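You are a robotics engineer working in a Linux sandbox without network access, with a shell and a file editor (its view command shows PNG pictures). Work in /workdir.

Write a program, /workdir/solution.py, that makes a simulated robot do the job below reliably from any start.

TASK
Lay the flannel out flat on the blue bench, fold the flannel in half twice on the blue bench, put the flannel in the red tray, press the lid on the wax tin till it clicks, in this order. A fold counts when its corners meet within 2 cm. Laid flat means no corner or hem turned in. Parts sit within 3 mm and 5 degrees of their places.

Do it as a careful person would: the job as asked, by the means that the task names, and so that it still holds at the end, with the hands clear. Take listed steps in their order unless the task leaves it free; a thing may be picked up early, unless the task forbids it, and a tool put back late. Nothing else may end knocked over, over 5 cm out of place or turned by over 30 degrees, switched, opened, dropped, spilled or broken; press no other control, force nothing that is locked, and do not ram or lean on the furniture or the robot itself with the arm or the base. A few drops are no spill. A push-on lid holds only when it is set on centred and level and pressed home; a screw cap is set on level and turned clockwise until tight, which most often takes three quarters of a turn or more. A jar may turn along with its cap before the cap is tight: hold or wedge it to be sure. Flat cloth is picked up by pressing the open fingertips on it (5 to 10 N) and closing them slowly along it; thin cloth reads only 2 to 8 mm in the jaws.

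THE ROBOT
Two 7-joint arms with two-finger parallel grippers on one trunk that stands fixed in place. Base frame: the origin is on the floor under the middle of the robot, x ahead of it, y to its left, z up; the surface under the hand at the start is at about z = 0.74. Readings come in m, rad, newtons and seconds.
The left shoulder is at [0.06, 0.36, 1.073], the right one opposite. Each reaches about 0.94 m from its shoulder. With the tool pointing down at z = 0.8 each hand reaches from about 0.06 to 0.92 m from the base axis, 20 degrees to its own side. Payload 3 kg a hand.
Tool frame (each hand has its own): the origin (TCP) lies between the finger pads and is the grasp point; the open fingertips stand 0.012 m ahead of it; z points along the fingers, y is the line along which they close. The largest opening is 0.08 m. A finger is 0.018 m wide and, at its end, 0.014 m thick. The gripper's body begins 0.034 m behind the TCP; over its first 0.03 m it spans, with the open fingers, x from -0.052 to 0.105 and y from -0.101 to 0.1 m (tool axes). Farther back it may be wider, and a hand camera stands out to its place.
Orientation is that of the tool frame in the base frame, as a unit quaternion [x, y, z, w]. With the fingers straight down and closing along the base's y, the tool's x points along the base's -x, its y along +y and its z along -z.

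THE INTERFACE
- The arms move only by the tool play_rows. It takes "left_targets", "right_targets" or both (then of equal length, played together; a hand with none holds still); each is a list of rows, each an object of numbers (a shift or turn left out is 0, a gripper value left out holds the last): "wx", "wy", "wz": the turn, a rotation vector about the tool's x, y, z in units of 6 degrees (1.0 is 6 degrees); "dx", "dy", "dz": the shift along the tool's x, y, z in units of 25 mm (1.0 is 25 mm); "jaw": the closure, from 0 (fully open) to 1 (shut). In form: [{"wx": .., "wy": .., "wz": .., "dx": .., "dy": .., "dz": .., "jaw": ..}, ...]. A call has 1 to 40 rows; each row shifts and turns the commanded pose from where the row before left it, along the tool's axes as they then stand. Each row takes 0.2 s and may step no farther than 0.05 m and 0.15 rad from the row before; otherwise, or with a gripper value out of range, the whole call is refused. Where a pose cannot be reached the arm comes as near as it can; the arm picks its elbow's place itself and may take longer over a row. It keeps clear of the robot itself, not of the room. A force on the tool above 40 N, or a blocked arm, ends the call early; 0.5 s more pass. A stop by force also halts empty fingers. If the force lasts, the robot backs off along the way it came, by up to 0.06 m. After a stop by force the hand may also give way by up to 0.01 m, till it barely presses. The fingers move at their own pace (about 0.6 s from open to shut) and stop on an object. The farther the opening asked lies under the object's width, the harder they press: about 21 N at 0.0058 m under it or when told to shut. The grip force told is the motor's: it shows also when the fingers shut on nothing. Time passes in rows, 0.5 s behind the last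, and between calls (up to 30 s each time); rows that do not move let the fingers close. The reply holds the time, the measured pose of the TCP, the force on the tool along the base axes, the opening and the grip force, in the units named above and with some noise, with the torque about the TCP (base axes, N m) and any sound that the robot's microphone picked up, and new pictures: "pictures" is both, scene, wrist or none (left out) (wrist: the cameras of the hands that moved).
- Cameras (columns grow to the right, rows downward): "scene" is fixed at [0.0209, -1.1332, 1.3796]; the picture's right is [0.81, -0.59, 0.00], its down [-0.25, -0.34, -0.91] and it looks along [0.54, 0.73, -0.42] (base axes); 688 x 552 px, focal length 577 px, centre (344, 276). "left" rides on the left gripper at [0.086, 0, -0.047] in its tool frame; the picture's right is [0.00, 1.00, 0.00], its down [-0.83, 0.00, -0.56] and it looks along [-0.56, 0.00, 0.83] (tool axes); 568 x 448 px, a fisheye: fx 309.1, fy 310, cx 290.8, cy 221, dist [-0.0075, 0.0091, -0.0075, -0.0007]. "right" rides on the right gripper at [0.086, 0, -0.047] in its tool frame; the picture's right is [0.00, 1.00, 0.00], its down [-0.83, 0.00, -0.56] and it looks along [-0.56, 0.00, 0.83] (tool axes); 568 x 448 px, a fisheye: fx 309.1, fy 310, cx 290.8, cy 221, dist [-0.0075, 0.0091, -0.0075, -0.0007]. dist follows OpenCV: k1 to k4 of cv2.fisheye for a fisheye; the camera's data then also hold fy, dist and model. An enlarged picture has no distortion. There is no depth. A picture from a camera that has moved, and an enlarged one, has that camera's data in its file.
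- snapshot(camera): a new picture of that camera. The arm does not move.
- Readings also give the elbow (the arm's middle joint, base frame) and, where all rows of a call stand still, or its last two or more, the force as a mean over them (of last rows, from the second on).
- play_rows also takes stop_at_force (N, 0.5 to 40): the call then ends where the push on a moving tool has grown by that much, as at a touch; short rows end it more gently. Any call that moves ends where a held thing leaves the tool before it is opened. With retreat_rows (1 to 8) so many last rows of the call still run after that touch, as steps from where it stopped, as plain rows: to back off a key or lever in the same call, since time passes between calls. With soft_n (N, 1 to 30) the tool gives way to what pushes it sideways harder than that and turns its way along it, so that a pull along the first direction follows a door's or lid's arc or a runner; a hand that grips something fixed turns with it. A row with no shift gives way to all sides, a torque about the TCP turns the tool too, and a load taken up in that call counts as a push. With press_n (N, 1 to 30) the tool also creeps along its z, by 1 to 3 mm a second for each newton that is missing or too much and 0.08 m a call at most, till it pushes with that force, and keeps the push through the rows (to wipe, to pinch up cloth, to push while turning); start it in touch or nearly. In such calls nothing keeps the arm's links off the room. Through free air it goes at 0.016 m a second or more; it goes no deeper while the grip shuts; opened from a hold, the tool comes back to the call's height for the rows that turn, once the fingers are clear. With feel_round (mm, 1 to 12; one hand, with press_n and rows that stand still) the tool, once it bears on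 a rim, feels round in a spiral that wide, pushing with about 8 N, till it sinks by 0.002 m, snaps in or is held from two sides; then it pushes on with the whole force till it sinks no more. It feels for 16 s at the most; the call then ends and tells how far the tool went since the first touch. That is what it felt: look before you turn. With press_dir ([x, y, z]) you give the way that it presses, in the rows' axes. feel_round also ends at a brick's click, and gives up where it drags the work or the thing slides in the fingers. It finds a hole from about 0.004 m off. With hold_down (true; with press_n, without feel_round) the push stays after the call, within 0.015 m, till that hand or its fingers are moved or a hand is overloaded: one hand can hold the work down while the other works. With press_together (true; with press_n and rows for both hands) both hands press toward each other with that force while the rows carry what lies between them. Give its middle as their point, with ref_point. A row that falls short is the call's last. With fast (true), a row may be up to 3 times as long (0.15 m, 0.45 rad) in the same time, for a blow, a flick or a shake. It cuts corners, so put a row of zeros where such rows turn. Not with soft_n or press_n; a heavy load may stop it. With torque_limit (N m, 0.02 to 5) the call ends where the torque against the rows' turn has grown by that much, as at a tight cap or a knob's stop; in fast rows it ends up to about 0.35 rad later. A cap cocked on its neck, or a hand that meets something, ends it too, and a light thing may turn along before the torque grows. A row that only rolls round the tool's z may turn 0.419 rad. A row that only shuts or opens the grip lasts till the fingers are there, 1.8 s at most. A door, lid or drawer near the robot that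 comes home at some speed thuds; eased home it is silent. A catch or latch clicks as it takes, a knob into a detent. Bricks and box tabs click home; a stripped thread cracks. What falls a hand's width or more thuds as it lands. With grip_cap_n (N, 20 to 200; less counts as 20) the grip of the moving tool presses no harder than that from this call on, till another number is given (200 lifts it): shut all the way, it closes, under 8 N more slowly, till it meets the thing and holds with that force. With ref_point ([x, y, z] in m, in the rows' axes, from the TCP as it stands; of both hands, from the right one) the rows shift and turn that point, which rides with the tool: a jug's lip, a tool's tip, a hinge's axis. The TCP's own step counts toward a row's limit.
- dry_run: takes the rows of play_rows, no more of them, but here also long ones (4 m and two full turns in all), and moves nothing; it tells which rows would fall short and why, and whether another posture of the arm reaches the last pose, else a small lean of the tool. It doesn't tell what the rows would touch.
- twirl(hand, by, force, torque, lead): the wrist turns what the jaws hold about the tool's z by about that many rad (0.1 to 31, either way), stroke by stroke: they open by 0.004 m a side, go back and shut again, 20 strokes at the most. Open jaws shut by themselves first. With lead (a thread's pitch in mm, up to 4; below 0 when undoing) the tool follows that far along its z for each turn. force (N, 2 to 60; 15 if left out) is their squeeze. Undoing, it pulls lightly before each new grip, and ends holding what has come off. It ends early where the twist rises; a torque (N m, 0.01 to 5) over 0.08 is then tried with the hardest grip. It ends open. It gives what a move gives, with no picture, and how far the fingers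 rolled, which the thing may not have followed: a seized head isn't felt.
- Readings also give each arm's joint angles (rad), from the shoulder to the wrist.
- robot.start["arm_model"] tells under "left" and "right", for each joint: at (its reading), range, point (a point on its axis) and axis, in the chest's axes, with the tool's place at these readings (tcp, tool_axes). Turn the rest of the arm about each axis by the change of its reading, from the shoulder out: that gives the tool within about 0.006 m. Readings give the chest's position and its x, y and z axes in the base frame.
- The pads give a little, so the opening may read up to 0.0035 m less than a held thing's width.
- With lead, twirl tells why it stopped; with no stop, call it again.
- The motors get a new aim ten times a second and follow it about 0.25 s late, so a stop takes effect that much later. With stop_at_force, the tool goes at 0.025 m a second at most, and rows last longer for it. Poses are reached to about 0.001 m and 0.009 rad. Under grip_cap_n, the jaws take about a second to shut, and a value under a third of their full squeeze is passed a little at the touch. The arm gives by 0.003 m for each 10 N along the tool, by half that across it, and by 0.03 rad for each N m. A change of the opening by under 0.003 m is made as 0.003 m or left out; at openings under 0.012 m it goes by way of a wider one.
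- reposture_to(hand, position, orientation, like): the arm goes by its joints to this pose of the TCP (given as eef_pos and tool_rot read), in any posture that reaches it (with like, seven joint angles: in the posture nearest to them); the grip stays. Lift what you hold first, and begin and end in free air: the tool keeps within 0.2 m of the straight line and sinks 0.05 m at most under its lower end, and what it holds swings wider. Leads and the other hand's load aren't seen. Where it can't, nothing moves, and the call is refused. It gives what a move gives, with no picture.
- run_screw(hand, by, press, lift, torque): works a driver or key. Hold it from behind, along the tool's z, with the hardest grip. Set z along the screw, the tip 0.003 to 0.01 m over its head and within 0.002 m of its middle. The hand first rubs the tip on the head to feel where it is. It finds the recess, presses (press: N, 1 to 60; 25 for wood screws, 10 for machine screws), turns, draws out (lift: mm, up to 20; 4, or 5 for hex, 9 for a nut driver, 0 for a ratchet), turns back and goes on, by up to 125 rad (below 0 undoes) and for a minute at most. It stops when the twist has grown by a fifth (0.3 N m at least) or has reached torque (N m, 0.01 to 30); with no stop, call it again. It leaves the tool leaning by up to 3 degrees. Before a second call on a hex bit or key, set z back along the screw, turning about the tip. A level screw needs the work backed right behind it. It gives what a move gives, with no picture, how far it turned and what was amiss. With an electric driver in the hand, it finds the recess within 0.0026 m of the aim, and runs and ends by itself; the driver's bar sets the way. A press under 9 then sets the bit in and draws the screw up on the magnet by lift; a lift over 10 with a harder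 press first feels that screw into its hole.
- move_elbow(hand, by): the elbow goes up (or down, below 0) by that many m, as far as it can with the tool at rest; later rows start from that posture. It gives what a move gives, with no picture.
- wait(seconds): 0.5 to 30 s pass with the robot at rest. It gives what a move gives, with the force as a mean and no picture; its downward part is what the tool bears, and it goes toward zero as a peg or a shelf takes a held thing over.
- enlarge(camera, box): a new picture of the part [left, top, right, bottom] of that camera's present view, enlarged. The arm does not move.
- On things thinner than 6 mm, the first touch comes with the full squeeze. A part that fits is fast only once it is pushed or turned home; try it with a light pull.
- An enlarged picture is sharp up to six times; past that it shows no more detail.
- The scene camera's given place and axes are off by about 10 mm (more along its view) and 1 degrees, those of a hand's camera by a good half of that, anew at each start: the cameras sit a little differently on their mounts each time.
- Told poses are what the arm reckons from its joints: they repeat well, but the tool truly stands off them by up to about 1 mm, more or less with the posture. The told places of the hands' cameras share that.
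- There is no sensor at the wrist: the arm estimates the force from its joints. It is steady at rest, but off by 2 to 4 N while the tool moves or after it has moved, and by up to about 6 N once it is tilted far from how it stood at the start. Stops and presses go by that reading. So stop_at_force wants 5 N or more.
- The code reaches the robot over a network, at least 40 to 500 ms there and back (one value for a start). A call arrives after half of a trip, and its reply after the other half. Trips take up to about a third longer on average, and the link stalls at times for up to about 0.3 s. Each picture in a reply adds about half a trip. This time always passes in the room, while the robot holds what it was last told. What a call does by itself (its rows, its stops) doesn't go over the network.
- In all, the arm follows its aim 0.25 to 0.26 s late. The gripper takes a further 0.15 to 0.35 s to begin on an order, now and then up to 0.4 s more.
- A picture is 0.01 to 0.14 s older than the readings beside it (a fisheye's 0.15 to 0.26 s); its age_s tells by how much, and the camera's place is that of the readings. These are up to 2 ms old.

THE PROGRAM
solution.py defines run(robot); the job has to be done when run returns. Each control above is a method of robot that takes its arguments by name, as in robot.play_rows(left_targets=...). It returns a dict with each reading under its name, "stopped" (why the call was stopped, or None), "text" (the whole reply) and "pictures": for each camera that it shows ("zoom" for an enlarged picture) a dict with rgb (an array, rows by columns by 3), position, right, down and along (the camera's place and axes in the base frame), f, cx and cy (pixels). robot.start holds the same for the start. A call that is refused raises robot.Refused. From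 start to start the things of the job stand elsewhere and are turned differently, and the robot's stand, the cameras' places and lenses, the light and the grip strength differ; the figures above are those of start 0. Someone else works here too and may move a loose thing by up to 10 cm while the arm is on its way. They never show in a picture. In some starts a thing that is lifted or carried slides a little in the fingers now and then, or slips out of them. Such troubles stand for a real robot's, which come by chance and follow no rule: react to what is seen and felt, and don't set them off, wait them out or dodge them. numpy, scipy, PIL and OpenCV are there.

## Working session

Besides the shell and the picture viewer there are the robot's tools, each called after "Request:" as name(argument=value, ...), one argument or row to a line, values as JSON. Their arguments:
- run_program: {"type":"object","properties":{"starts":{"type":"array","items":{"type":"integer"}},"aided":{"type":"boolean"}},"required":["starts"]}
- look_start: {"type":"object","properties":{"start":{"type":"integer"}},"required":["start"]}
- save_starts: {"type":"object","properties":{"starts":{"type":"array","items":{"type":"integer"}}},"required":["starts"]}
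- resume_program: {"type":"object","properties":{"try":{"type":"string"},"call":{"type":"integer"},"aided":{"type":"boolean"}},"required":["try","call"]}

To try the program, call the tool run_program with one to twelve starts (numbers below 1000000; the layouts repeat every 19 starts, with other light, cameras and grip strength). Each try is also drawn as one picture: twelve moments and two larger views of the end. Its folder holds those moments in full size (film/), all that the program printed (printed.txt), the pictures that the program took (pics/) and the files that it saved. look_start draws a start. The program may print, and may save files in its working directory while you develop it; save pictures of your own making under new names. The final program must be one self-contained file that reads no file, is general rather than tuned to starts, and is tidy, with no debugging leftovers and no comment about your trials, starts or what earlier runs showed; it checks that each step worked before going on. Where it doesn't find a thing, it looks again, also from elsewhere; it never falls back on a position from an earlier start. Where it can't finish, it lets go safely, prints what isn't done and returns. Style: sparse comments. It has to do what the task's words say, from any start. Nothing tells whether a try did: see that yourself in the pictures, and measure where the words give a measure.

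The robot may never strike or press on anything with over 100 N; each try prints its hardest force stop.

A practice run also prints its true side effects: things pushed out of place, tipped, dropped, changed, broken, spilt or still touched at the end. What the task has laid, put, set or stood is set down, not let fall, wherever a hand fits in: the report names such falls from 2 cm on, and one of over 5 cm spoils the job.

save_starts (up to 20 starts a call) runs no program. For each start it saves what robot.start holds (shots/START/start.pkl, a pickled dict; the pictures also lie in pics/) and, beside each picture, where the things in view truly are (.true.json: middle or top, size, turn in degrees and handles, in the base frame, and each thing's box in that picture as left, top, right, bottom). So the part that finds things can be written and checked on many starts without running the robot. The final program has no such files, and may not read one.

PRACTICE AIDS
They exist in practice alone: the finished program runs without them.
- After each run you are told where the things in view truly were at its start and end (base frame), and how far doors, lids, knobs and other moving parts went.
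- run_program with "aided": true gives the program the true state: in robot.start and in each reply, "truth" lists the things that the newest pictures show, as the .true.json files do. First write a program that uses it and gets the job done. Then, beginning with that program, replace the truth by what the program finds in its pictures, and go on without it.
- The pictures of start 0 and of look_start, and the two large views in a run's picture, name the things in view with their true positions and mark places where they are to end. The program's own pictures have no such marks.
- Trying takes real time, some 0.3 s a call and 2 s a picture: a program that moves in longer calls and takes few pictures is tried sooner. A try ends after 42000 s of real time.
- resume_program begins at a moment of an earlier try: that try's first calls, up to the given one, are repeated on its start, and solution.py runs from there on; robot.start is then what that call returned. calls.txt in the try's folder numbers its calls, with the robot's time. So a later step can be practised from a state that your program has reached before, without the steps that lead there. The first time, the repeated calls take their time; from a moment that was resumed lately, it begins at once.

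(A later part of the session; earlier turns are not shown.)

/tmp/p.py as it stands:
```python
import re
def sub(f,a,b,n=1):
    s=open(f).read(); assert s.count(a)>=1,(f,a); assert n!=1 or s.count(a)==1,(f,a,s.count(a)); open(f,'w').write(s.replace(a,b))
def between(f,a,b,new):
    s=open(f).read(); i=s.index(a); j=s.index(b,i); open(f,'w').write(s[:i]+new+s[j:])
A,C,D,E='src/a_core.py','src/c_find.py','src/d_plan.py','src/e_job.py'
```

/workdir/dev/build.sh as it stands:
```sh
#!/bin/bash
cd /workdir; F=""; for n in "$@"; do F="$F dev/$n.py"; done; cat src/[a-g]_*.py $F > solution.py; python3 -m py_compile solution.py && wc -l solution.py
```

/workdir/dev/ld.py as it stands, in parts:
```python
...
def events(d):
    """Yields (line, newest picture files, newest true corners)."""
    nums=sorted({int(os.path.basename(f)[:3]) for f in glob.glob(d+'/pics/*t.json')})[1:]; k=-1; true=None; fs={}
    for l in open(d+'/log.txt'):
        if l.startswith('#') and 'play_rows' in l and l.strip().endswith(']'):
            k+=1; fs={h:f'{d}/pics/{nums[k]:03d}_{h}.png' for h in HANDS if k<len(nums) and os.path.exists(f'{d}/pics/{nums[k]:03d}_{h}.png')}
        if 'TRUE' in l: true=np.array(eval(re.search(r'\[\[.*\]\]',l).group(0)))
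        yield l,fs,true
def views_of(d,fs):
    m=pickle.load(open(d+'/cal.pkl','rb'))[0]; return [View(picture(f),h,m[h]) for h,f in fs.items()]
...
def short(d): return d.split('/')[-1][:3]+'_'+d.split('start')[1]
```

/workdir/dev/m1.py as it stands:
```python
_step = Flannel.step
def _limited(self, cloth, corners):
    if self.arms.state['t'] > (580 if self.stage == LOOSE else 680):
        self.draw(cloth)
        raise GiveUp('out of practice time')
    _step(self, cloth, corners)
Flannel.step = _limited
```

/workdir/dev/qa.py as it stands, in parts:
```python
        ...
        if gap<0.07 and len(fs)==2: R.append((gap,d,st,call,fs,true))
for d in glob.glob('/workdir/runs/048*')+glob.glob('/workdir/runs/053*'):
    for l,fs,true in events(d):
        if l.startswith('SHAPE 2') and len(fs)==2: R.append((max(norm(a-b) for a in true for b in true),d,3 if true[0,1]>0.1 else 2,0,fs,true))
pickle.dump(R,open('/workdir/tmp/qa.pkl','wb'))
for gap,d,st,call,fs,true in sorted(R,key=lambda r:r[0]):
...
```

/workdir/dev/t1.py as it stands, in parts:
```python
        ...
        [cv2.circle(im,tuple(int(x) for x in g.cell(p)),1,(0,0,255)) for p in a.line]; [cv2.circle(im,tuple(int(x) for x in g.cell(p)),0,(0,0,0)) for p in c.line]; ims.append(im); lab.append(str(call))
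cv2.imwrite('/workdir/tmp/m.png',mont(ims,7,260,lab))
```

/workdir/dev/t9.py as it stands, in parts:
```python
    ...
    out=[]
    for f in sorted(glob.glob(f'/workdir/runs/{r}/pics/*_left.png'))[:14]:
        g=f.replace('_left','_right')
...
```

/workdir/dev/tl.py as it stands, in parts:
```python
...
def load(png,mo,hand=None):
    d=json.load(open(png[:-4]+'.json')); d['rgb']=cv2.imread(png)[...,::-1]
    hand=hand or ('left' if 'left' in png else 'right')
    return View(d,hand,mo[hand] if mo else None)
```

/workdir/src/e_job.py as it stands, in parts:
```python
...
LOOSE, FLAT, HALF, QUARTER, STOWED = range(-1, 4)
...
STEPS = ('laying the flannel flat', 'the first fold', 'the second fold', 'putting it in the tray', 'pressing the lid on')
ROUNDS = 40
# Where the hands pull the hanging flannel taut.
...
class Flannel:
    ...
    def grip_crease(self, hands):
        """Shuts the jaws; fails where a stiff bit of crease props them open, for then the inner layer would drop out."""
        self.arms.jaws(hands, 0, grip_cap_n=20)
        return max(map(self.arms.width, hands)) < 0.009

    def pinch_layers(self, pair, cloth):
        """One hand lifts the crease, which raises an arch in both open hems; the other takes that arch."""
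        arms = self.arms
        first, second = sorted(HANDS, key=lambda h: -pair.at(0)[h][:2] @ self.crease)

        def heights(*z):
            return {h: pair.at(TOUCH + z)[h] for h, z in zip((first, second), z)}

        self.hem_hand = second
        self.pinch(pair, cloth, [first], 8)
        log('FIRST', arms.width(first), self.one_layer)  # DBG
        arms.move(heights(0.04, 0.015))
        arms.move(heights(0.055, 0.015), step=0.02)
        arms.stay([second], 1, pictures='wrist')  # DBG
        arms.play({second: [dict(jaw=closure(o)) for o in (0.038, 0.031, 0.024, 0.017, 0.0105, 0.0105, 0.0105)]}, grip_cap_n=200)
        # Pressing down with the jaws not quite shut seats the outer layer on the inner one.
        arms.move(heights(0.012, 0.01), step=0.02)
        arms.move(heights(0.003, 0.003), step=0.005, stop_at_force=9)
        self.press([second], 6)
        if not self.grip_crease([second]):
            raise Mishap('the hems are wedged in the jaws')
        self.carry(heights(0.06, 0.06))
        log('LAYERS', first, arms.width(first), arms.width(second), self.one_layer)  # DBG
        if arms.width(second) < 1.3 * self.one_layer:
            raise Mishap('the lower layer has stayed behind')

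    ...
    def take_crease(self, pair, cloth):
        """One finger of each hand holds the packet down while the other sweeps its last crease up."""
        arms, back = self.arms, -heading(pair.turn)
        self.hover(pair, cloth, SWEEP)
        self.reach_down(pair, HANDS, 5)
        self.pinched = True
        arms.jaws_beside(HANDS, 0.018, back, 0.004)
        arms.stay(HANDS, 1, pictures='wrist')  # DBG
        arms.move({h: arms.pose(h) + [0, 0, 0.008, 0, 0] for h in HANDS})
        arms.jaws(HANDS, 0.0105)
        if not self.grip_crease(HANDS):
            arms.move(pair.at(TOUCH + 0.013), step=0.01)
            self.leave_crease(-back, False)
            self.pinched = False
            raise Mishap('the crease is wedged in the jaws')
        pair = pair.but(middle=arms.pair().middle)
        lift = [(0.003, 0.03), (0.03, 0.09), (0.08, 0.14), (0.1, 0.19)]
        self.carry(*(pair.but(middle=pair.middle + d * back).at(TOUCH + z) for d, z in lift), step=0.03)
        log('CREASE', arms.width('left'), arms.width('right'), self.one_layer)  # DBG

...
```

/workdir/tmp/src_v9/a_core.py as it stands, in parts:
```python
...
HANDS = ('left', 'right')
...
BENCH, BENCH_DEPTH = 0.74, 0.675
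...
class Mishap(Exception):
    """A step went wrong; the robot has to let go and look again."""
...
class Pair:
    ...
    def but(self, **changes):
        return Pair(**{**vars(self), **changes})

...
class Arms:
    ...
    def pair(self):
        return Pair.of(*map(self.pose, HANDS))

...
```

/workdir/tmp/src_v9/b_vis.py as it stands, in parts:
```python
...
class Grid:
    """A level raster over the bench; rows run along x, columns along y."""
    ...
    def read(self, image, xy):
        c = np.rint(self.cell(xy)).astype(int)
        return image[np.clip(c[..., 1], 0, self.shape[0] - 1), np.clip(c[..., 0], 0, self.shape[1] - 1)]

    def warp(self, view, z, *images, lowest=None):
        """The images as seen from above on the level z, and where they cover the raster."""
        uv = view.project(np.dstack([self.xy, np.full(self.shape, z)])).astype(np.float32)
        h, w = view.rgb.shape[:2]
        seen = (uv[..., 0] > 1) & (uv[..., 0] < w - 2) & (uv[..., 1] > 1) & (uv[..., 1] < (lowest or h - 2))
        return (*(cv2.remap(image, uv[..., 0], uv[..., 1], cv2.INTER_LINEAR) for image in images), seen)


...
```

Request:
resume_program(
  try="046_start82",
  call=100,
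  aided=true,
)

```text
start 82: the program ran to its end; ended at 310 s after 41 calls; force stops 0; side effects: none; picture: runs/054_start82/film.png
truly, at the start (base frame, m): flannel middle [0.628, -0.106, 0.76], its own corners [[0.645, -0.104, 0.741], [0.734, -0.163, 0.741], [0.63, -0.21, 0.741], [0.507, -0.005, 0.741]], 31% lying open; blue bench top [0.698, -0.2, 0.74], turned -90.0 degrees; red tray top [0.55, 0.23, 0.744], turned -90.0 degrees; wax tin middle [0.466, -0.47, 0.753], turned -142.0 degrees; wax tin lid middle [0.48, -0.277, 0.746], turned -146.0 degrees; red tray middle [0.55, 0.23, 0.755], turned -90.0 degrees
truly, at the end (base frame, m): flannel middle [0.533, 0.226, 0.747], its own corners [[0.445, 0.157, 0.745], [0.444, 0.154, 0.747], [0.445, 0.157, 0.748], [0.47, 0.146, 0.75]], 27% lying open; blue bench top [0.698, -0.2, 0.74], turned -90.0 degrees; red tray top [0.55, 0.23, 0.744], turned -90.0 degrees; wax tin middle [0.466, -0.47, 0.753], turned -142.0 degrees; wax tin lid middle [0.478, -0.28, 0.746], turned -141.0 degrees; red tray middle [0.55, 0.23, 0.755], turned -90.0 degrees
splay 6
False
stage 2
mishap the crease is wedged in the jaws
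stage 2
SHAPE 2 off [ 0.0041 -0.0063 -0.0027  0.0049] stray 0.0057 blunt 0.0069 skew 0.0119 area 0.252 [[0.441, -0.119], [0.609, -0.098], [0.582, 0. SHAPE 2 off [ 0.0041 -0.0063 -0.0027  0.0049] stray 0.0057 blunt 0.0069 skew 0.0119 area 0.252 [[0.441, -0.119], [0.609, -0.098], [0.582, 0. SHAPE 2 off [ 0.0061  0.0003 -0.0062 -0.0021] stray 0.0070 blunt 0.0087 skew 0.0062 area 0.250 [[0.436, 0.051], [0.455, -0.119], [0.619, -0. SHAPE 2 off [ 0.0061  0.0003 -0.0062 -0.0021] stray 0.0070 blunt 0.0087 skew 0.0062 area 0.250 [[0.436, 0.051], [0.455, -0.119], [0.619, -0. CREASE 0.0043 0.0043 0.0025
```

```bash
cd /workdir/dev; cat > qv.py <<'EOF'
from ld import *
R=pickle.load(open('/workdir/tmp/qa.pkl','rb'))
S=[r for r in R if short(r[1]) in ('046_92','046_79','046_76') and r[2]==3]
d=glob.glob('/workdir/runs/048*')[0]; n=sorted(glob.glob(d+'/pics/*_left.png'))[-1]
S.append((0,d,3,0,{'left':n,'right':n.replace('left','right')},[t for l,f,t in events(d)][-1]))
cols=[]
for gap,d,st,call,fs,true in S:
    vs=views_of(d,fs); m=true[:,:2].mean(0)+0.07; g=Grid(m-0.11,m+0.11,0.0006); ims=[]
    for v in vs:
        im=g.warp(v,BENCH+0.012,v.rgb)[0][...,::-1].copy()
        ims.append(im)
    cols.append(np.vstack(ims))
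cv2.imwrite('/workdir/tmp/m.png',np.hstack(cols))
EOF
python3 qv.py
```

```text
(no output)
```

View /workdir/tmp/m.png

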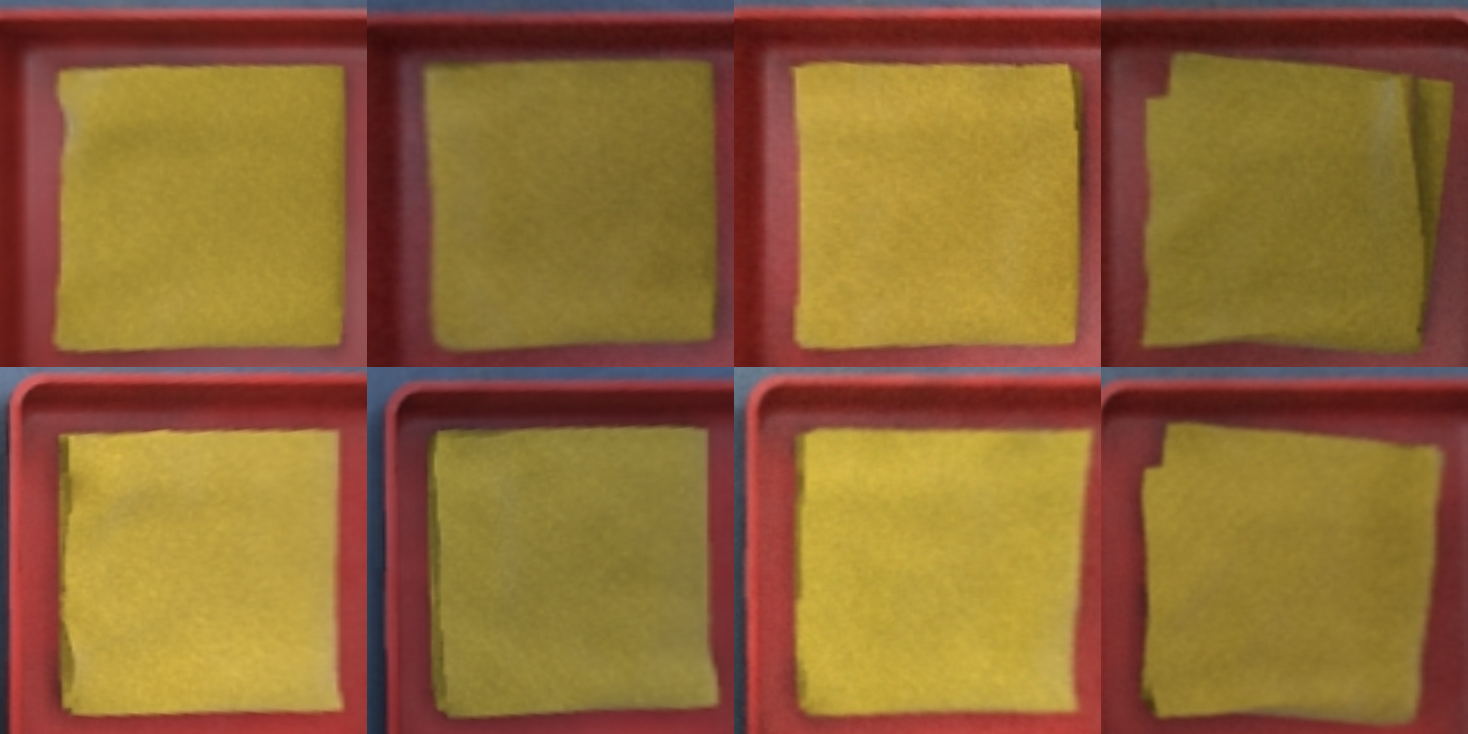

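```bash
cd /workdir; python3 - <<'EOF'
exec(open('/tmp/p.py').read())
between(E,"        if not self.grip_crease(HANDS):","        pair = pair.but(middle=arms.pair().middle)","        self.grip_crease(HANDS)\n")
sub(E,"""        if not self.grip_crease([second]):
            raise Mishap('the hems are wedged in the jaws')
""","        self.grip_crease([second])\n")
sub(E,"""        return max(map(self.arms.width, hands)) < 0.009
""","""        if max(map(self.arms.width, hands)) > 0.009:
            raise Mishap('the crease is wedged in the jaws')
""")
sub(E,"ROUNDS = 40","ROUNDS = 60")
sub('dev/m1.py',"(580 if self.stage == LOOSE else 680)","(950 if self.stage == LOOSE else 1050)")
EOF
dev/build.sh m1; timeout 500 python3 dev/fakebot.py 18 14 0 2>&1 | tail -12 | cut -c1-250
```

```text
1776 solution.py
Stopped: out of practice time. Not done: laying the flannel flat, the first fold, the second fold, putting it in the tray, pressing the lid on.
18 t 1021 cpu 78 reach=0.013 gap=0.026 arm=0.09 yaw=-136.331 room=1 reach@=89 -1 -1 -1 0 1 2 -1 0 1 2 -1 0 1 2 -1 0 1 2 -1 0 1 2 -1 0 1 2 -1 0 1 2 -1
Stopped: out of practice time. Not done: laying the flannel flat, the first fold, the second fold, putting it in the tray, pressing the lid on.
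14 t 1009 cpu 68 reach=0.008 gap=0.026 arm=0.086 yaw=-92.843 room=1 reach@=52 -1 -1 -1 0 1 2 -1 0 1 2 -1 0 1 2 -1 0 1 2 -1 0 1 2 -1 0 1 2 -1 0 1 2 -1
Stopped: out of practice time. Not done: laying the flannel flat, the first fold, the second fold, putting it in the tray, pressing the lid on.
0 t 1028 cpu 75 reach=0.004 gap=0.026 arm=0.098 yaw=-88.693 room=1 reach@=935 -1 -1 -1 0 1 2 -1 0 1 2 -1 0 1 2 -1 0 1 2 -1 0 1 2 -1 0 1 2 -1 0 1 2 -1
```

```bash
cd /workdir; ls -t log.txt dev/log.txt tmp/*/log.txt tmp/log.txt 2>/dev/null | head -2; grep -n "log.txt\|chdir\|width\|jaw" dev/fakebot.py | head -20
```

```text
tmp/log.txt
tmp/fake/log.txt
3:os.makedirs('/workdir/tmp/fake',exist_ok=True); os.chdir('/workdir/tmp/fake')
49:                if 'jaw' in r[k]:
50:                    s.w[h]=.08*(1-r[k]['jaw'])
63:        for h in HANDS: out.update({h+'_eef_pos':list(s.p[h]),h+'_tool_rot':list(s.r[h].as_quat()),h+'_grip_width':s.w[h],h+'_contact_force':[0,0,7*('press_n' in o)],h+'_gripper_force':30,h+'_joint angles':[0]*7,h+'_elbow':[0,0,0],h+'_ft_torque':[0,0,0]})
```

```bash
cd /workdir; grep -E "^(SHAPE|MISHAP|STAGE|CREASE|LAYERS)" tmp/fake/log.txt | tail -14 | cut -c1-150; sed -n 10,34p dev/fakebot.py | cut -c1-220
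```

```text
        s.cam={h:s.start['pictures'][h] for h in HANDS}
        s.p={h:np.array(s.start[h+'_eef_pos']) for h in HANDS}; s.r={h:Rotation.from_quat(s.start[h+'_tool_rot']) for h in HANDS}
        s.w=dict.fromkeys(HANDS,0.08); s.t=0; s.edge=T['blue bench']['top'][0]-.3375
        s.tray=np.array(T['red tray']['centre'][:2]); s.tin=np.array(T['wax tin']['centre'][:2]); s.lid=np.array(T['wax tin lid']['centre'][:2]); s.lidz=.752
        s.poly=np.array(T['flannel']['corners'])[:,:2]; c=s.poly.mean(0); s.poly=c+(s.poly-c)*1.15
        s.tex=cv2.GaussianBlur(np.random.rand(1200,1200).astype(np.float32),(0,0),2)*2+0.0
        s.worst=dict(reach=1,gap=1,arm=1,yaw=0,room=1); s.held=None
        s.start['pictures']={h:s.draw(h) for h in HANDS}
    def draw(s,h):
        R=s.r[h]; pic=dict(s.cam[h]); pic.update(position=s.p[h]+R.apply([.086,0,-.047]),right=R.apply([0,1,0]),down=R.apply(unit([-.83,0,-.56])),along=R.apply(unit([-.56,0,.83])))
        v=View(pic,h); px=np.stack(np.meshgrid(np.arange(568),np.arange(448)),-1); d=v.rays(px)
        hit=lambda z:(v.place+d*((z-v.place[2])/np.minimum(d[...,2],-1e-3))[...,None])[...,:2]
        q=hit(.74); m=((q+[0,1.2])/.002).astype(np.float32)
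        im=np.array([80,105,140.])*(cv2.remap(s.tex,m[...,0],m[...,1],1,borderMode=cv2.BORDER_REFLECT)[...,None]*.5+.5)
        im[q[...,0]<s.edge-.008]=(40,50,45)
        im[abs(hit(.77)-s.tray).max(-1)<.1225]=(190,60,55)
        im[norm(hit(.767)-s.tin)<.025]=(200,150,50)
        r=norm(hit(s.lidz)-s.lid); im[r<.028]=(30,50,100); im[abs(r-.019)<.0012]=(200,200,200)
        q=hit(.743); P=s.poly if cross(s.poly,np.roll(s.poly,-1,0)).sum()>0 else s.poly[::-1]
        a=np.clip(np.min([cross(unit(b-a),q-a) for a,b in zip(P,np.roll(P,-1,0))],0)/.0012+.5,0,1)[...,None]
        im=im*(1-a)+a*np.array([200,170,50])
        pic['rgb']=im.clip(0,255).astype(np.uint8); return pic
    def dry_run(s,**k):
        assert all(len(r)<=40 for r in k.values()); return dict(text='every row is in reach')
    def reposture_to(s,**k): raise s.Refused()
```

```bash
cd /workdir; grep -E "^(SHAPE|MISHAP|STAGE|CREASE|LAYERS)" tmp/log.txt | tail -14 | cut -c1-150; sed -n 45,62p dev/fakebot.py | cut -c1-220
```

```text
                atlid=norm(s.p[h][:2]-s.lid)<.01
                if 'press_n' in o:
                    s.p[h][2]=.754 if not atlid else .774 if s.held else .780
                    if atlid and o['press_n']>20: sound='heard: snap'
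                if 'jaw' in r[k]:
                    s.w[h]=.08*(1-r[k]['jaw'])
                    if s.w[h]<.001 and s.p[h][2]<.768: s.w[h]=.055 if atlid else .003; s.held=h if atlid else None
                    elif s.held==h: s.held=None
                if s.held==h: s.lid=s.p[h][:2].copy(); s.lidz=s.p[h][2]-.003
            ax={h:s.r[h].as_matrix() for h in HANDS}
            P={h:np.r_[s.p[h],wrap(bearing(ax[h][:,1])-90-easy_yaw(h,s.p[h][:2]))+easy_yaw(h,s.p[h][:2])] for h in HANDS}
            now=dict(reach=min(spare_reach(h,s.p[h][:2],s.p[h][2],np.degrees(np.arctan2(ax[h][0,2],-ax[h][2,2]))) for h in HANDS),gap=body_gap(P['left'],P['right']),arm=arm_gap(s.p['left'][:2],s.p['right'][:2]),yaw=-max(
            for a,v in now.items():
                if v<s.worst[a]: s.worst[a]=round(float(v),3); s.worst[a+'@']=round(s.t)
            s.t+=.2
            if o.get('stop_at_force')==6 and len(rows)==2 and norm(s.p['left']-s.p['right'])>s.taut: stopped='force'; break
        s.t+=.8
        out=dict(t=round(s.t,1),stopped=stopped,text=sound,pictures={h:s.draw(h) for h in rows} if pictures else {})
```

```bash
cd /workdir; sed -n 1,9p dev/fakebot.py | cut -c1-200; sed -n 64,110p dev/fakebot.py | cut -c1-200
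```

```text
"""Kinematic stand-in with drawn pictures, to catch slips in the code before a real try."""
import os,sys,json,glob,pickle,traceback
os.makedirs('/workdir/tmp/fake',exist_ok=True); os.chdir('/workdir/tmp/fake')
exec(compile(open('/workdir/solution.py').read(),'/workdir/solution.py','exec'))
L=pickle.load(open('../layouts.pkl','rb'))
class Fake:
    class Refused(Exception): pass
    def __init__(s,n):
        s.start=pickle.load(open(f'/workdir/shots/{n}/start.pkl','rb')); T=L[n]
        return out
real_lay=Flannel.lay
def lay(self,track,step):
    pair=track[-1][0]; way=np.sign((pair.middle-track[0][0].middle)@heading(pair.turn))
    real_lay(self,track,step); f=self.arms.robot; f.n+=self.stage==LOOSE
    if self.stage==LOOSE and f.n>1: pair=pair.but(middle=pair.middle+way*heading(pair.turn)*.05)
    box=lambda a,l,w:[(a,-w/2),(a,w/2),(a-l,w/2),(a-l,-w/2)]
    P={LOOSE:[(.02,-.22),(.02,.22),(-.22,0)] if f.n==1 else [(.012,-.165),(.012,.1),(-.1,.165),(-.318,.165),(-.318,-.165)] if f.n==2 else box(.012,.33,.33),FLAT:box(.012,.165,.33),HALF:box(.012,.165,.
    f.poly=pair.middle+np.array(P)@np.array([way*heading(pair.turn),heading(pair.turn+90)]); f.taut=.24
Flannel.lay=lay
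real_stow=Flannel.stow
def stow(self,*a):
    real_stow(self,*a); f=self.arms.robot; f.poly=f.tray+np.array([(.082,-.082),(.082,.082),(-.082,.082),(-.082,-.082)])
Flannel.stow=stow
real_layers=Flannel.pinch_layers
def layers(self,*a):
    self.one_layer=.002; real_layers(self,*a)
Flannel.pinch_layers=layers
for n in map(int,sys.argv[1:]):
    f=Fake(n); f.n=0; f.taut=.41; t=time.process_time(); LOG=open(f'log{n}.txt','w')
    try: run(f)
    except Exception: print(traceback.format_exc()[-420:]); sys.exit()
    print(n,'t',round(f.t),'cpu',round(time.process_time()-t),*[f'{k}={v}' for k,v in f.worst.items() if '@' not in k or k=='reach@'],*[l.split()[1] if l[0]=='S' else l.strip()[7:30] for l in open(f'l
```

```bash
cd /workdir; grep -E "^(SHAPE|MISHAP|STAGE|CREASE|LAYERS)" tmp/fake/log0.txt | tail -12 | cut -c1-150
```

```text
SHAPE 0 off [-0.0003 -0.0014 -0.0004 -0.0013] stray 0.0006 blunt 0.0010 skew 0.0001 area 1.001 [[0.314, -0.234], [0.643, -0.211], [0.62, 0.117], [0.29
STAGE 0 call 497 area 1.00
SHAPE 1 off [-0.0025 -0.0015 -0.0035 -0.0017] stray 0.0010 blunt 0.0013 skew 0.0002 area 0.495 [[0.307, 0.099], [0.33, -0.228], [0.493, -0.216], [0.47
STAGE 1 call 513 area 0.50
LAYERS left 0.003 0.003 0.002
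SHAPE 2 off [-0.0025 -0.0063 -0.0026 -0.0062] stray 0.0008 blunt 0.0011 skew 0.0002 area 0.240 [[0.312, -0.08], [0.475, -0.079], [0.475, 0.079], [0.31
STAGE 2 call 538 area 0.24
CREASE 0.003 0.003 0.002
SHAPE 2 off [-0.004  -0.0098 -0.004  -0.0099] stray 0.0011 blunt 0.0019 skew 0.0000 area 0.232 [[0.369, 0.202], [0.53, 0.202], [0.53, 0.357], [0.369, 
SHAPE 2 off [-0.004  -0.0098 -0.004  -0.0099] stray 0.0011 blunt 0.0019 skew 0.0000 area 0.232 [[0.369, 0.202], [0.53, 0.202], [0.53, 0.357], [0.369, 
SHAPE 0 off [-0.169  -0.1748 -0.169  -0.1749] stray 0.0011 blunt 0.0019 skew 0.0000 area 0.232 [[0.369, 0.202], [0.53, 0.202], [0.53, 0.357], [0.369, 
STAGE -1 call 557 area 0.23
```

```bash
cd /workdir; sed -i 's/(.082,-.082),(.082,.082),(-.082,.082),(-.082,-.082)/(.085,-.085),(.085,.085),(-.085,.085),(-.085,-.085)/' dev/fakebot.py; timeout 500 python3 dev/fakebot.py 18 14 0 3 2>&1 | tail -12 | cut -c1-250
```

```text
The flannel lies folded in the tray and the lid has clicked home.
18 t 257 cpu 25 reach=0.013 gap=0.026 arm=0.09 yaw=-106.571 room=1 reach@=88 -1 -1 -1 0 1 2 3 E {}
The flannel lies folded in the tray and the lid has clicked home.
14 t 252 cpu 23 reach=0.008 gap=0.026 arm=0.086 yaw=-94.387 room=1 reach@=51 -1 -1 -1 0 1 2 3 E {}
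The flannel lies folded in the tray and the lid has clicked home.
0 t 253 cpu 25 reach=0.003 gap=0.026 arm=0.098 yaw=-90.548 room=1 reach@=118 -1 -1 -1 0 1 2 3 E {}
The flannel lies folded in the tray and the lid has clicked home.
3 t 254 cpu 23 reach=0.002 gap=0.026 arm=0.087 yaw=-93.805 room=1 reach@=55 -1 -1 -1 0 1 2 3 E {}
```

Request:
run_program(
  starts=[95,97,98,99,101,103,104,107,108,109,111,113],
  aided=true,
)

```text
start 95: the program ran to its end; ended at 1081 s after 513 calls; force stops 3, the hardest at 40 N; side effects: none; picture: runs/055_start95/film.png
truly, at the start (base frame, m): flannel middle [0.463, -0.04, 0.761], its own corners [[0.476, -0.032, 0.741], [0.558, -0.106, 0.741], [0.484, -0.158, 0.741], [0.381, 0.052, 0.742]], 31% lying open; blue bench top [0.598, -0.15, 0.74], turned -90.0 degrees; red tray top [0.45, 0.28, 0.744], turned -90.0 degrees; wax tin middle [0.358, -0.33, 0.753], turned -133.0 degrees; wax tin lid middle [0.617, -0.331, 0.746], turned -179.0 degrees; red tray middle [0.45, 0.28, 0.755], turned -90.0 degrees
truly, at the end (base frame, m): flannel middle [0.431, 0.272, 0.748], its own corners [[0.353, 0.191, 0.751], [0.348, 0.192, 0.75], [0.351, 0.191, 0.747], [0.354, 0.193, 0.745]], 27% lying open; blue bench top [0.598, -0.15, 0.74], turned -90.0 degrees; red tray top [0.45, 0.28, 0.744], turned -90.0 degrees; wax tin middle [0.358, -0.33, 0.753], turned -133.0 degrees; wax tin lid middle [0.68, -0.367, 0.746], turned -177.0 degrees; red tray middle [0.45, 0.28, 0.755], turned -90.0 degrees
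Stopped: the lid has slipped. Not done: pressing the lid on.

start 97: the program ran to its end; ended at 397 s after 188 calls; force stops 1, the hardest at 40 N; side effects: none; picture: runs/055_start97/film.png
truly, at the start (base frame, m): flannel middle [0.48, -0.119, 0.761], its own corners [[0.504, -0.107, 0.741], [0.604, -0.145, 0.741], [0.503, -0.225, 0.741], [0.367, -0.09, 0.741]], 30% lying open; blue bench top [0.648, -0.2, 0.74], turned -90.0 degrees; red tray top [0.5, 0.23, 0.744], turned -90.0 degrees; wax tin middle [0.388, -0.311, 0.753], turned 172.0 degrees; wax tin lid middle [0.512, -0.31, 0.746], turned -14.0 degrees; red tray middle [0.5, 0.23, 0.755], turned -90.0 degrees
truly, at the end (base frame, m): flannel middle [0.481, 0.221, 0.747], its own corners [[0.398, 0.143, 0.75], [0.402, 0.144, 0.752], [0.406, 0.141, 0.745], [0.401, 0.142, 0.749]], 27% lying open; blue bench top [0.648, -0.2, 0.74], turned -90.0 degrees; red tray top [0.5, 0.231, 0.744], turned -90.0 degrees; wax tin middle [0.388, -0.31, 0.753], turned 172.0 degrees; wax tin lid middle [0.388, -0.31, 0.764], turned -14.0 degrees; red tray middle [0.5, 0.231, 0.755], turned -90.0 degrees
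The flannel lies folded in the tray and the lid has clicked home.

start 98: the program ran to its end; ended at 768 s after 324 calls; force stops 0; side effects: none; picture: runs/055_start98/film.png
truly, at the start (base frame, m): flannel middle [0.6, -0.114, 0.759], its own corners [[0.605, -0.126, 0.743], [0.656, -0.209, 0.741], [0.565, -0.215, 0.741], [0.559, -0.031, 0.741]], 27% lying open; blue bench top [0.748, -0.25, 0.74], turned -90.0 degrees; red tray top [0.6, 0.18, 0.744], turned -90.0 degrees; wax tin middle [0.599, -0.466, 0.753], turned -139.0 degrees; wax tin lid middle [0.77, -0.459, 0.746], turned 63.0 degrees; red tray middle [0.6, 0.18, 0.755], turned -90.0 degrees
truly, at the end (base frame, m): flannel middle [0.585, 0.176, 0.747], its own corners [[0.506, 0.107, 0.757], [0.508, 0.096, 0.745], [0.501, 0.097, 0.746], [0.498, 0.103, 0.749]], 27% lying open; blue bench top [0.748, -0.25, 0.74], turned -90.0 degrees; red tray top [0.6, 0.18, 0.744], turned -90.0 degrees; wax tin middle [0.599, -0.466, 0.753], turned -139.0 degrees; wax tin lid middle [0.599, -0.466, 0.764], turned 63.0 degrees; red tray middle [0.6, 0.18, 0.755], turned -90.0 degrees
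The flannel lies folded in the tray and the lid has clicked home.

start 99: the program ran to its end; ended at 1038 s after 438 calls; force stops 12, the hardest at 40 N; side effects: none; picture: runs/055_start99/film.png
truly, at the start (base frame, m): flannel middle [0.476, -0.074, 0.761], its own corners [[0.494, -0.081, 0.741], [0.528, -0.175, 0.741], [0.436, -0.155, 0.741], [0.43, 0.077, 0.741]], 29% lying open; blue bench top [0.597, -0.2, 0.74], turned -90.0 degrees; red tray top [0.45, 0.23, 0.744], turned -90.0 degrees; wax tin middle [0.423, -0.297, 0.753], turned 60.0 degrees; wax tin lid middle [0.408, -0.439, 0.746], turned 87.0 degrees; red tray middle [0.45, 0.23, 0.755], turned -90.0 degrees
truly, at the end (base frame, m): flannel middle [0.441, 0.232, 0.747], its own corners [[0.354, 0.163, 0.753], [0.359, 0.161, 0.747], [0.351, 0.16, 0.749], [0.349, 0.166, 0.749]], 27% lying open; blue bench top [0.597, -0.2, 0.74], turned -90.0 degrees; red tray top [0.45, 0.23, 0.744], turned -90.0 degrees; wax tin middle [0.424, -0.296, 0.753], turned 60.0 degrees; wax tin lid middle [0.424, -0.296, 0.764], turned 90.0 degrees; red tray middle [0.45, 0.23, 0.755], turned -90.0 degrees
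The flannel lies folded in the tray and the lid has clicked home.

start 101: the program ran to its end; ended at 457 s after 223 calls; force stops 0; side effects: none; picture: runs/055_start101/film.png
truly, at the start (base frame, m): flannel middle [0.628, -0.106, 0.76], its own corners [[0.645, -0.104, 0.741], [0.734, -0.164, 0.741], [0.63, -0.211, 0.741], [0.507, -0.005, 0.741]], 31% lying open; blue bench top [0.697, -0.2, 0.74], turned -90.0 degrees; red tray top [0.55, 0.23, 0.744], turned -90.0 degrees; wax tin middle [0.466, -0.47, 0.753], turned -142.0 degrees; wax tin lid middle [0.48, -0.277, 0.746], turned -146.0 degrees; red tray middle [0.55, 0.23, 0.755], turned -90.0 degrees
truly, at the end (base frame, m): flannel middle [0.535, 0.221, 0.747], its own corners [[0.459, 0.139, 0.753], [0.468, 0.137, 0.745], [0.459, 0.14, 0.745], [0.453, 0.143, 0.746]], 27% lying open; blue bench top [0.697, -0.2, 0.74], turned -90.0 degrees; red tray top [0.55, 0.23, 0.744], turned -90.0 degrees; wax tin middle [0.467, -0.47, 0.753], turned -142.0 degrees; wax tin lid middle [0.467, -0.47, 0.764], turned -147.0 degrees; red tray middle [0.55, 0.23, 0.755], turned -90.0 degrees
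The flannel lies folded in the tray and the lid has clicked home.

start 103: the program ran to its end; ended at 268 s after 123 calls; force stops 0; side effects: none; picture: runs/055_start103/film.png
truly, at the start (base frame, m): flannel middle [0.601, -0.099, 0.759], its own corners [[0.611, -0.103, 0.741], [0.675, -0.198, 0.741], [0.549, -0.193, 0.741], [0.548, -0.012, 0.742]], 30% lying open; blue bench top [0.698, -0.2, 0.74], turned -90.0 degrees; red tray top [0.55, 0.23, 0.744], turned -90.0 degrees; wax tin middle [0.444, -0.372, 0.753], turned 120.0 degrees; wax tin lid middle [0.584, -0.392, 0.746], turned 40.0 degrees; red tray middle [0.55, 0.23, 0.755], turned -90.0 degrees
truly, at the end (base frame, m): flannel middle [0.531, 0.226, 0.747], its own corners [[0.452, 0.147, 0.75], [0.455, 0.149, 0.745], [0.45, 0.149, 0.747], [0.448, 0.152, 0.749]], 26% lying open; blue bench top [0.698, -0.2, 0.74], turned -90.0 degrees; red tray top [0.55, 0.23, 0.744], turned -90.0 degrees; wax tin middle [0.444, -0.372, 0.753], turned 120.0 degrees; wax tin lid middle [0.444, -0.372, 0.764], turned 40.0 degrees; red tray middle [0.55, 0.23, 0.755], turned -90.0 degrees
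The flannel lies folded in the tray and the lid has clicked home.

start 104: the program ran to its end; ended at 432 s after 191 calls; force stops 0; side effects: none; picture: runs/055_start104/film.png
truly, at the start (base frame, m): flannel middle [0.549, -0.141, 0.76], its own corners [[0.562, -0.15, 0.741], [0.617, -0.228, 0.741], [0.508, -0.247, 0.741], [0.524, -0.048, 0.741]], 26% lying open; blue bench top [0.698, -0.2, 0.74], turned -90.0 degrees; red tray top [0.55, 0.23, 0.744], turned -90.0 degrees; wax tin middle [0.66, -0.537, 0.753], turned -9.0 degrees; wax tin lid middle [0.49, -0.338, 0.746], turned 177.0 degrees; red tray middle [0.55, 0.23, 0.755], turned -90.0 degrees
truly, at the end (base frame, m): flannel middle [0.528, 0.224, 0.747], its own corners [[0.448, 0.145, 0.747], [0.451, 0.146, 0.745], [0.449, 0.146, 0.75], [0.445, 0.146, 0.748]], 27% lying open; blue bench top [0.698, -0.2, 0.74], turned -90.0 degrees; red tray top [0.55, 0.23, 0.744], turned -90.0 degrees; wax tin middle [0.663, -0.537, 0.753], turned -9.0 degrees; wax tin lid middle [0.663, -0.537, 0.764], turned 178.0 degrees; red tray middle [0.55, 0.23, 0.755], turned -90.0 degrees
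The flannel lies folded in the tray and the lid has clicked home.

start 107: the program ran to its end; ended at 959 s after 432 calls; force stops 0; side effects: none; picture: runs/055_start107/film.png
truly, at the start (base frame, m): flannel middle [0.57, -0.075, 0.76], its own corners [[0.592, -0.073, 0.742], [0.617, -0.178, 0.741], [0.541, -0.155, 0.741], [0.524, 0.058, 0.741]], 30% lying open; blue bench top [0.698, -0.2, 0.74], turned -90.0 degrees; red tray top [0.55, 0.23, 0.744], turned -90.0 degrees; wax tin middle [0.427, -0.401, 0.753], turned 91.0 degrees; wax tin lid middle [0.706, -0.279, 0.746], turned 51.0 degrees; red tray middle [0.55, 0.23, 0.755], turned -90.0 degrees
truly, at the end (base frame, m): flannel middle [0.547, -0.096, 0.742], its own corners [[0.39, 0.066, 0.741], [0.403, -0.249, 0.749], [0.705, -0.255, 0.741], [0.691, 0.054, 0.741]], 92% lying open; blue bench top [0.698, -0.2, 0.74], turned -90.0 degrees; red tray top [0.55, 0.23, 0.744], turned -90.0 degrees; wax tin middle [0.427, -0.401, 0.753], turned 91.0 degrees; wax tin lid middle [0.707, -0.285, 0.746], turned 49.0 degrees; red tray middle [0.55, 0.23, 0.755], turned -90.0 degrees
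Stopped: out of practice time. Not done: laying the flannel flat, the first fold, the second fold, putting it in the tray, pressing the lid on.

start 108: the program ran to its end; ended at 966 s after 410 calls; force stops 0; side effects: none; picture: runs/055_start108/film.png
truly, at the start (base frame, m): flannel middle [0.578, -0.204, 0.761], its own corners [[0.602, -0.215, 0.741], [0.683, -0.254, 0.741], [0.61, -0.3, 0.741], [0.438, -0.132, 0.741]], 33% lying open; blue bench top [0.748, -0.3, 0.74], turned -90.0 degrees; red tray top [0.6, 0.13, 0.744], turned -90.0 degrees; wax tin middle [0.632, -0.435, 0.753], turned 69.0 degrees; wax tin lid middle [0.747, -0.594, 0.746], turned -99.0 degrees; red tray middle [0.6, 0.13, 0.755], turned -90.0 degrees
truly, at the end (base frame, m): flannel middle [0.599, -0.164, 0.742], its own corners [[0.765, -0.329, 0.741], [0.75, -0.015, 0.741], [0.434, 0.0, 0.75], [0.43, -0.33, 0.742]], 100% lying open; blue bench top [0.748, -0.3, 0.74], turned -90.0 degrees; red tray top [0.6, 0.13, 0.744], turned -90.0 degrees; wax tin middle [0.632, -0.435, 0.753], turned 69.0 degrees; wax tin lid middle [0.747, -0.594, 0.746], turned -99.0 degrees; red tray middle [0.6, 0.13, 0.755], turned -90.0 degrees
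Stopped: out of practice time. Not done: laying the flannel flat, the first fold, the second fold, putting it in the tray, pressing the lid on.

start 109: the program ran to its end; ended at 1156 s after 543 calls; force stops 0; side effects: none; picture: runs/055_start109/film.png
truly, at the start (base frame, m): flannel middle [0.582, -0.121, 0.758], its own corners [[0.61, -0.129, 0.741], [0.657, -0.208, 0.744], [0.556, -0.22, 0.741], [0.519, -0.07, 0.741]], 24% lying open; blue bench top [0.748, -0.25, 0.74], turned -90.0 degrees; red tray top [0.6, 0.18, 0.744], turned -90.0 degrees; wax tin middle [0.615, -0.327, 0.753], turned 140.0 degrees; wax tin lid middle [0.532, -0.468, 0.746], turned 126.0 degrees; red tray middle [0.6, 0.18, 0.755], turned -90.0 degrees
truly, at the end (base frame, m): flannel middle [0.582, 0.174, 0.748], its own corners [[0.5, 0.092, 0.751], [0.498, 0.098, 0.752], [0.568, 0.096, 0.761], [0.502, 0.093, 0.745]], 27% lying open; blue bench top [0.748, -0.25, 0.74], turned -90.0 degrees; red tray top [0.6, 0.18, 0.744], turned -90.0 degrees; wax tin middle [0.616, -0.326, 0.753], turned 139.0 degrees; wax tin lid middle [0.616, -0.326, 0.764], turned 131.0 degrees; red tray middle [0.6, 0.18, 0.755], turned -90.0 degrees
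The flannel lies folded in the tray and the lid has clicked home.

start 111: the program ran to its end; ended at 1029 s after 509 calls; force stops 0; side effects: none; picture: runs/055_start111/film.png
truly, at the start (base frame, m): flannel middle [0.469, -0.176, 0.761], its own corners [[0.48, -0.16, 0.741], [0.59, -0.204, 0.741], [0.498, -0.27, 0.741], [0.3, -0.119, 0.741]], 33% lying open; blue bench top [0.648, -0.25, 0.74], turned -90.0 degrees; red tray top [0.5, 0.18, 0.744], turned -90.0 degrees; wax tin middle [0.443, -0.4, 0.753], turned 161.0 degrees; wax tin lid middle [0.553, -0.379, 0.746], turned -55.0 degrees; red tray middle [0.5, 0.18, 0.755], turned -90.0 degrees
truly, at the end (base frame, m): flannel middle [0.47, 0.189, 0.751], its own corners [[0.398, 0.102, 0.756], [0.399, 0.101, 0.753], [0.372, 0.173, 0.775], [0.375, 0.181, 0.776]], 28% lying open; blue bench top [0.648, -0.25, 0.74], turned -90.0 degrees; red tray top [0.5, 0.18, 0.744], turned -90.0 degrees; wax tin middle [0.443, -0.4, 0.753], turned 161.0 degrees; wax tin lid middle [0.553, -0.379, 0.746], turned -55.0 degrees; red tray middle [0.5, 0.18, 0.755], turned -90.0 degrees
Stopped: out of practice time. Not done: laying the flannel flat, the first fold, the second fold, putting it in the tray, pressing the lid on.

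start 113: the program ran to its end; ended at 965 s after 409 calls; force stops 1, the hardest at 40 N; side effects: bf tray was pushed out of place; picture: runs/055_start113/film.png
truly, at the start (base frame, m): flannel middle [0.443, -0.053, 0.758], its own corners [[0.453, -0.06, 0.741], [0.526, -0.131, 0.741], [0.448, -0.165, 0.741], [0.34, 0.054, 0.741]], 33% lying open; blue bench top [0.598, -0.15, 0.74], turned -90.0 degrees; red tray top [0.45, 0.28, 0.744], turned -90.0 degrees; wax tin middle [0.374, -0.206, 0.753], turned 161.0 degrees; wax tin lid middle [0.389, -0.34, 0.746], turned 64.0 degrees; red tray middle [0.45, 0.28, 0.755], turned -90.0 degrees
truly, at the end (base frame, m): flannel middle [0.495, -0.039, 0.742], its own corners [[0.306, -0.178, 0.744], [0.624, -0.224, 0.757], [0.687, 0.099, 0.743], [0.365, 0.14, 0.755]], 98% lying open; blue bench top [0.598, -0.15, 0.74], turned -90.0 degrees; red tray top [0.528, 0.309, 0.744], turned -69.0 degrees; wax tin middle [0.374, -0.206, 0.753], turned 161.0 degrees; wax tin lid middle [0.389, -0.34, 0.746], turned 64.0 degrees; red tray middle [0.528, 0.309, 0.755], turned -69.0 degrees
Stopped: out of practice time. Not done: laying the flannel flat, the first fold, the second fold, putting it in the tray, pressing the lid on.
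```

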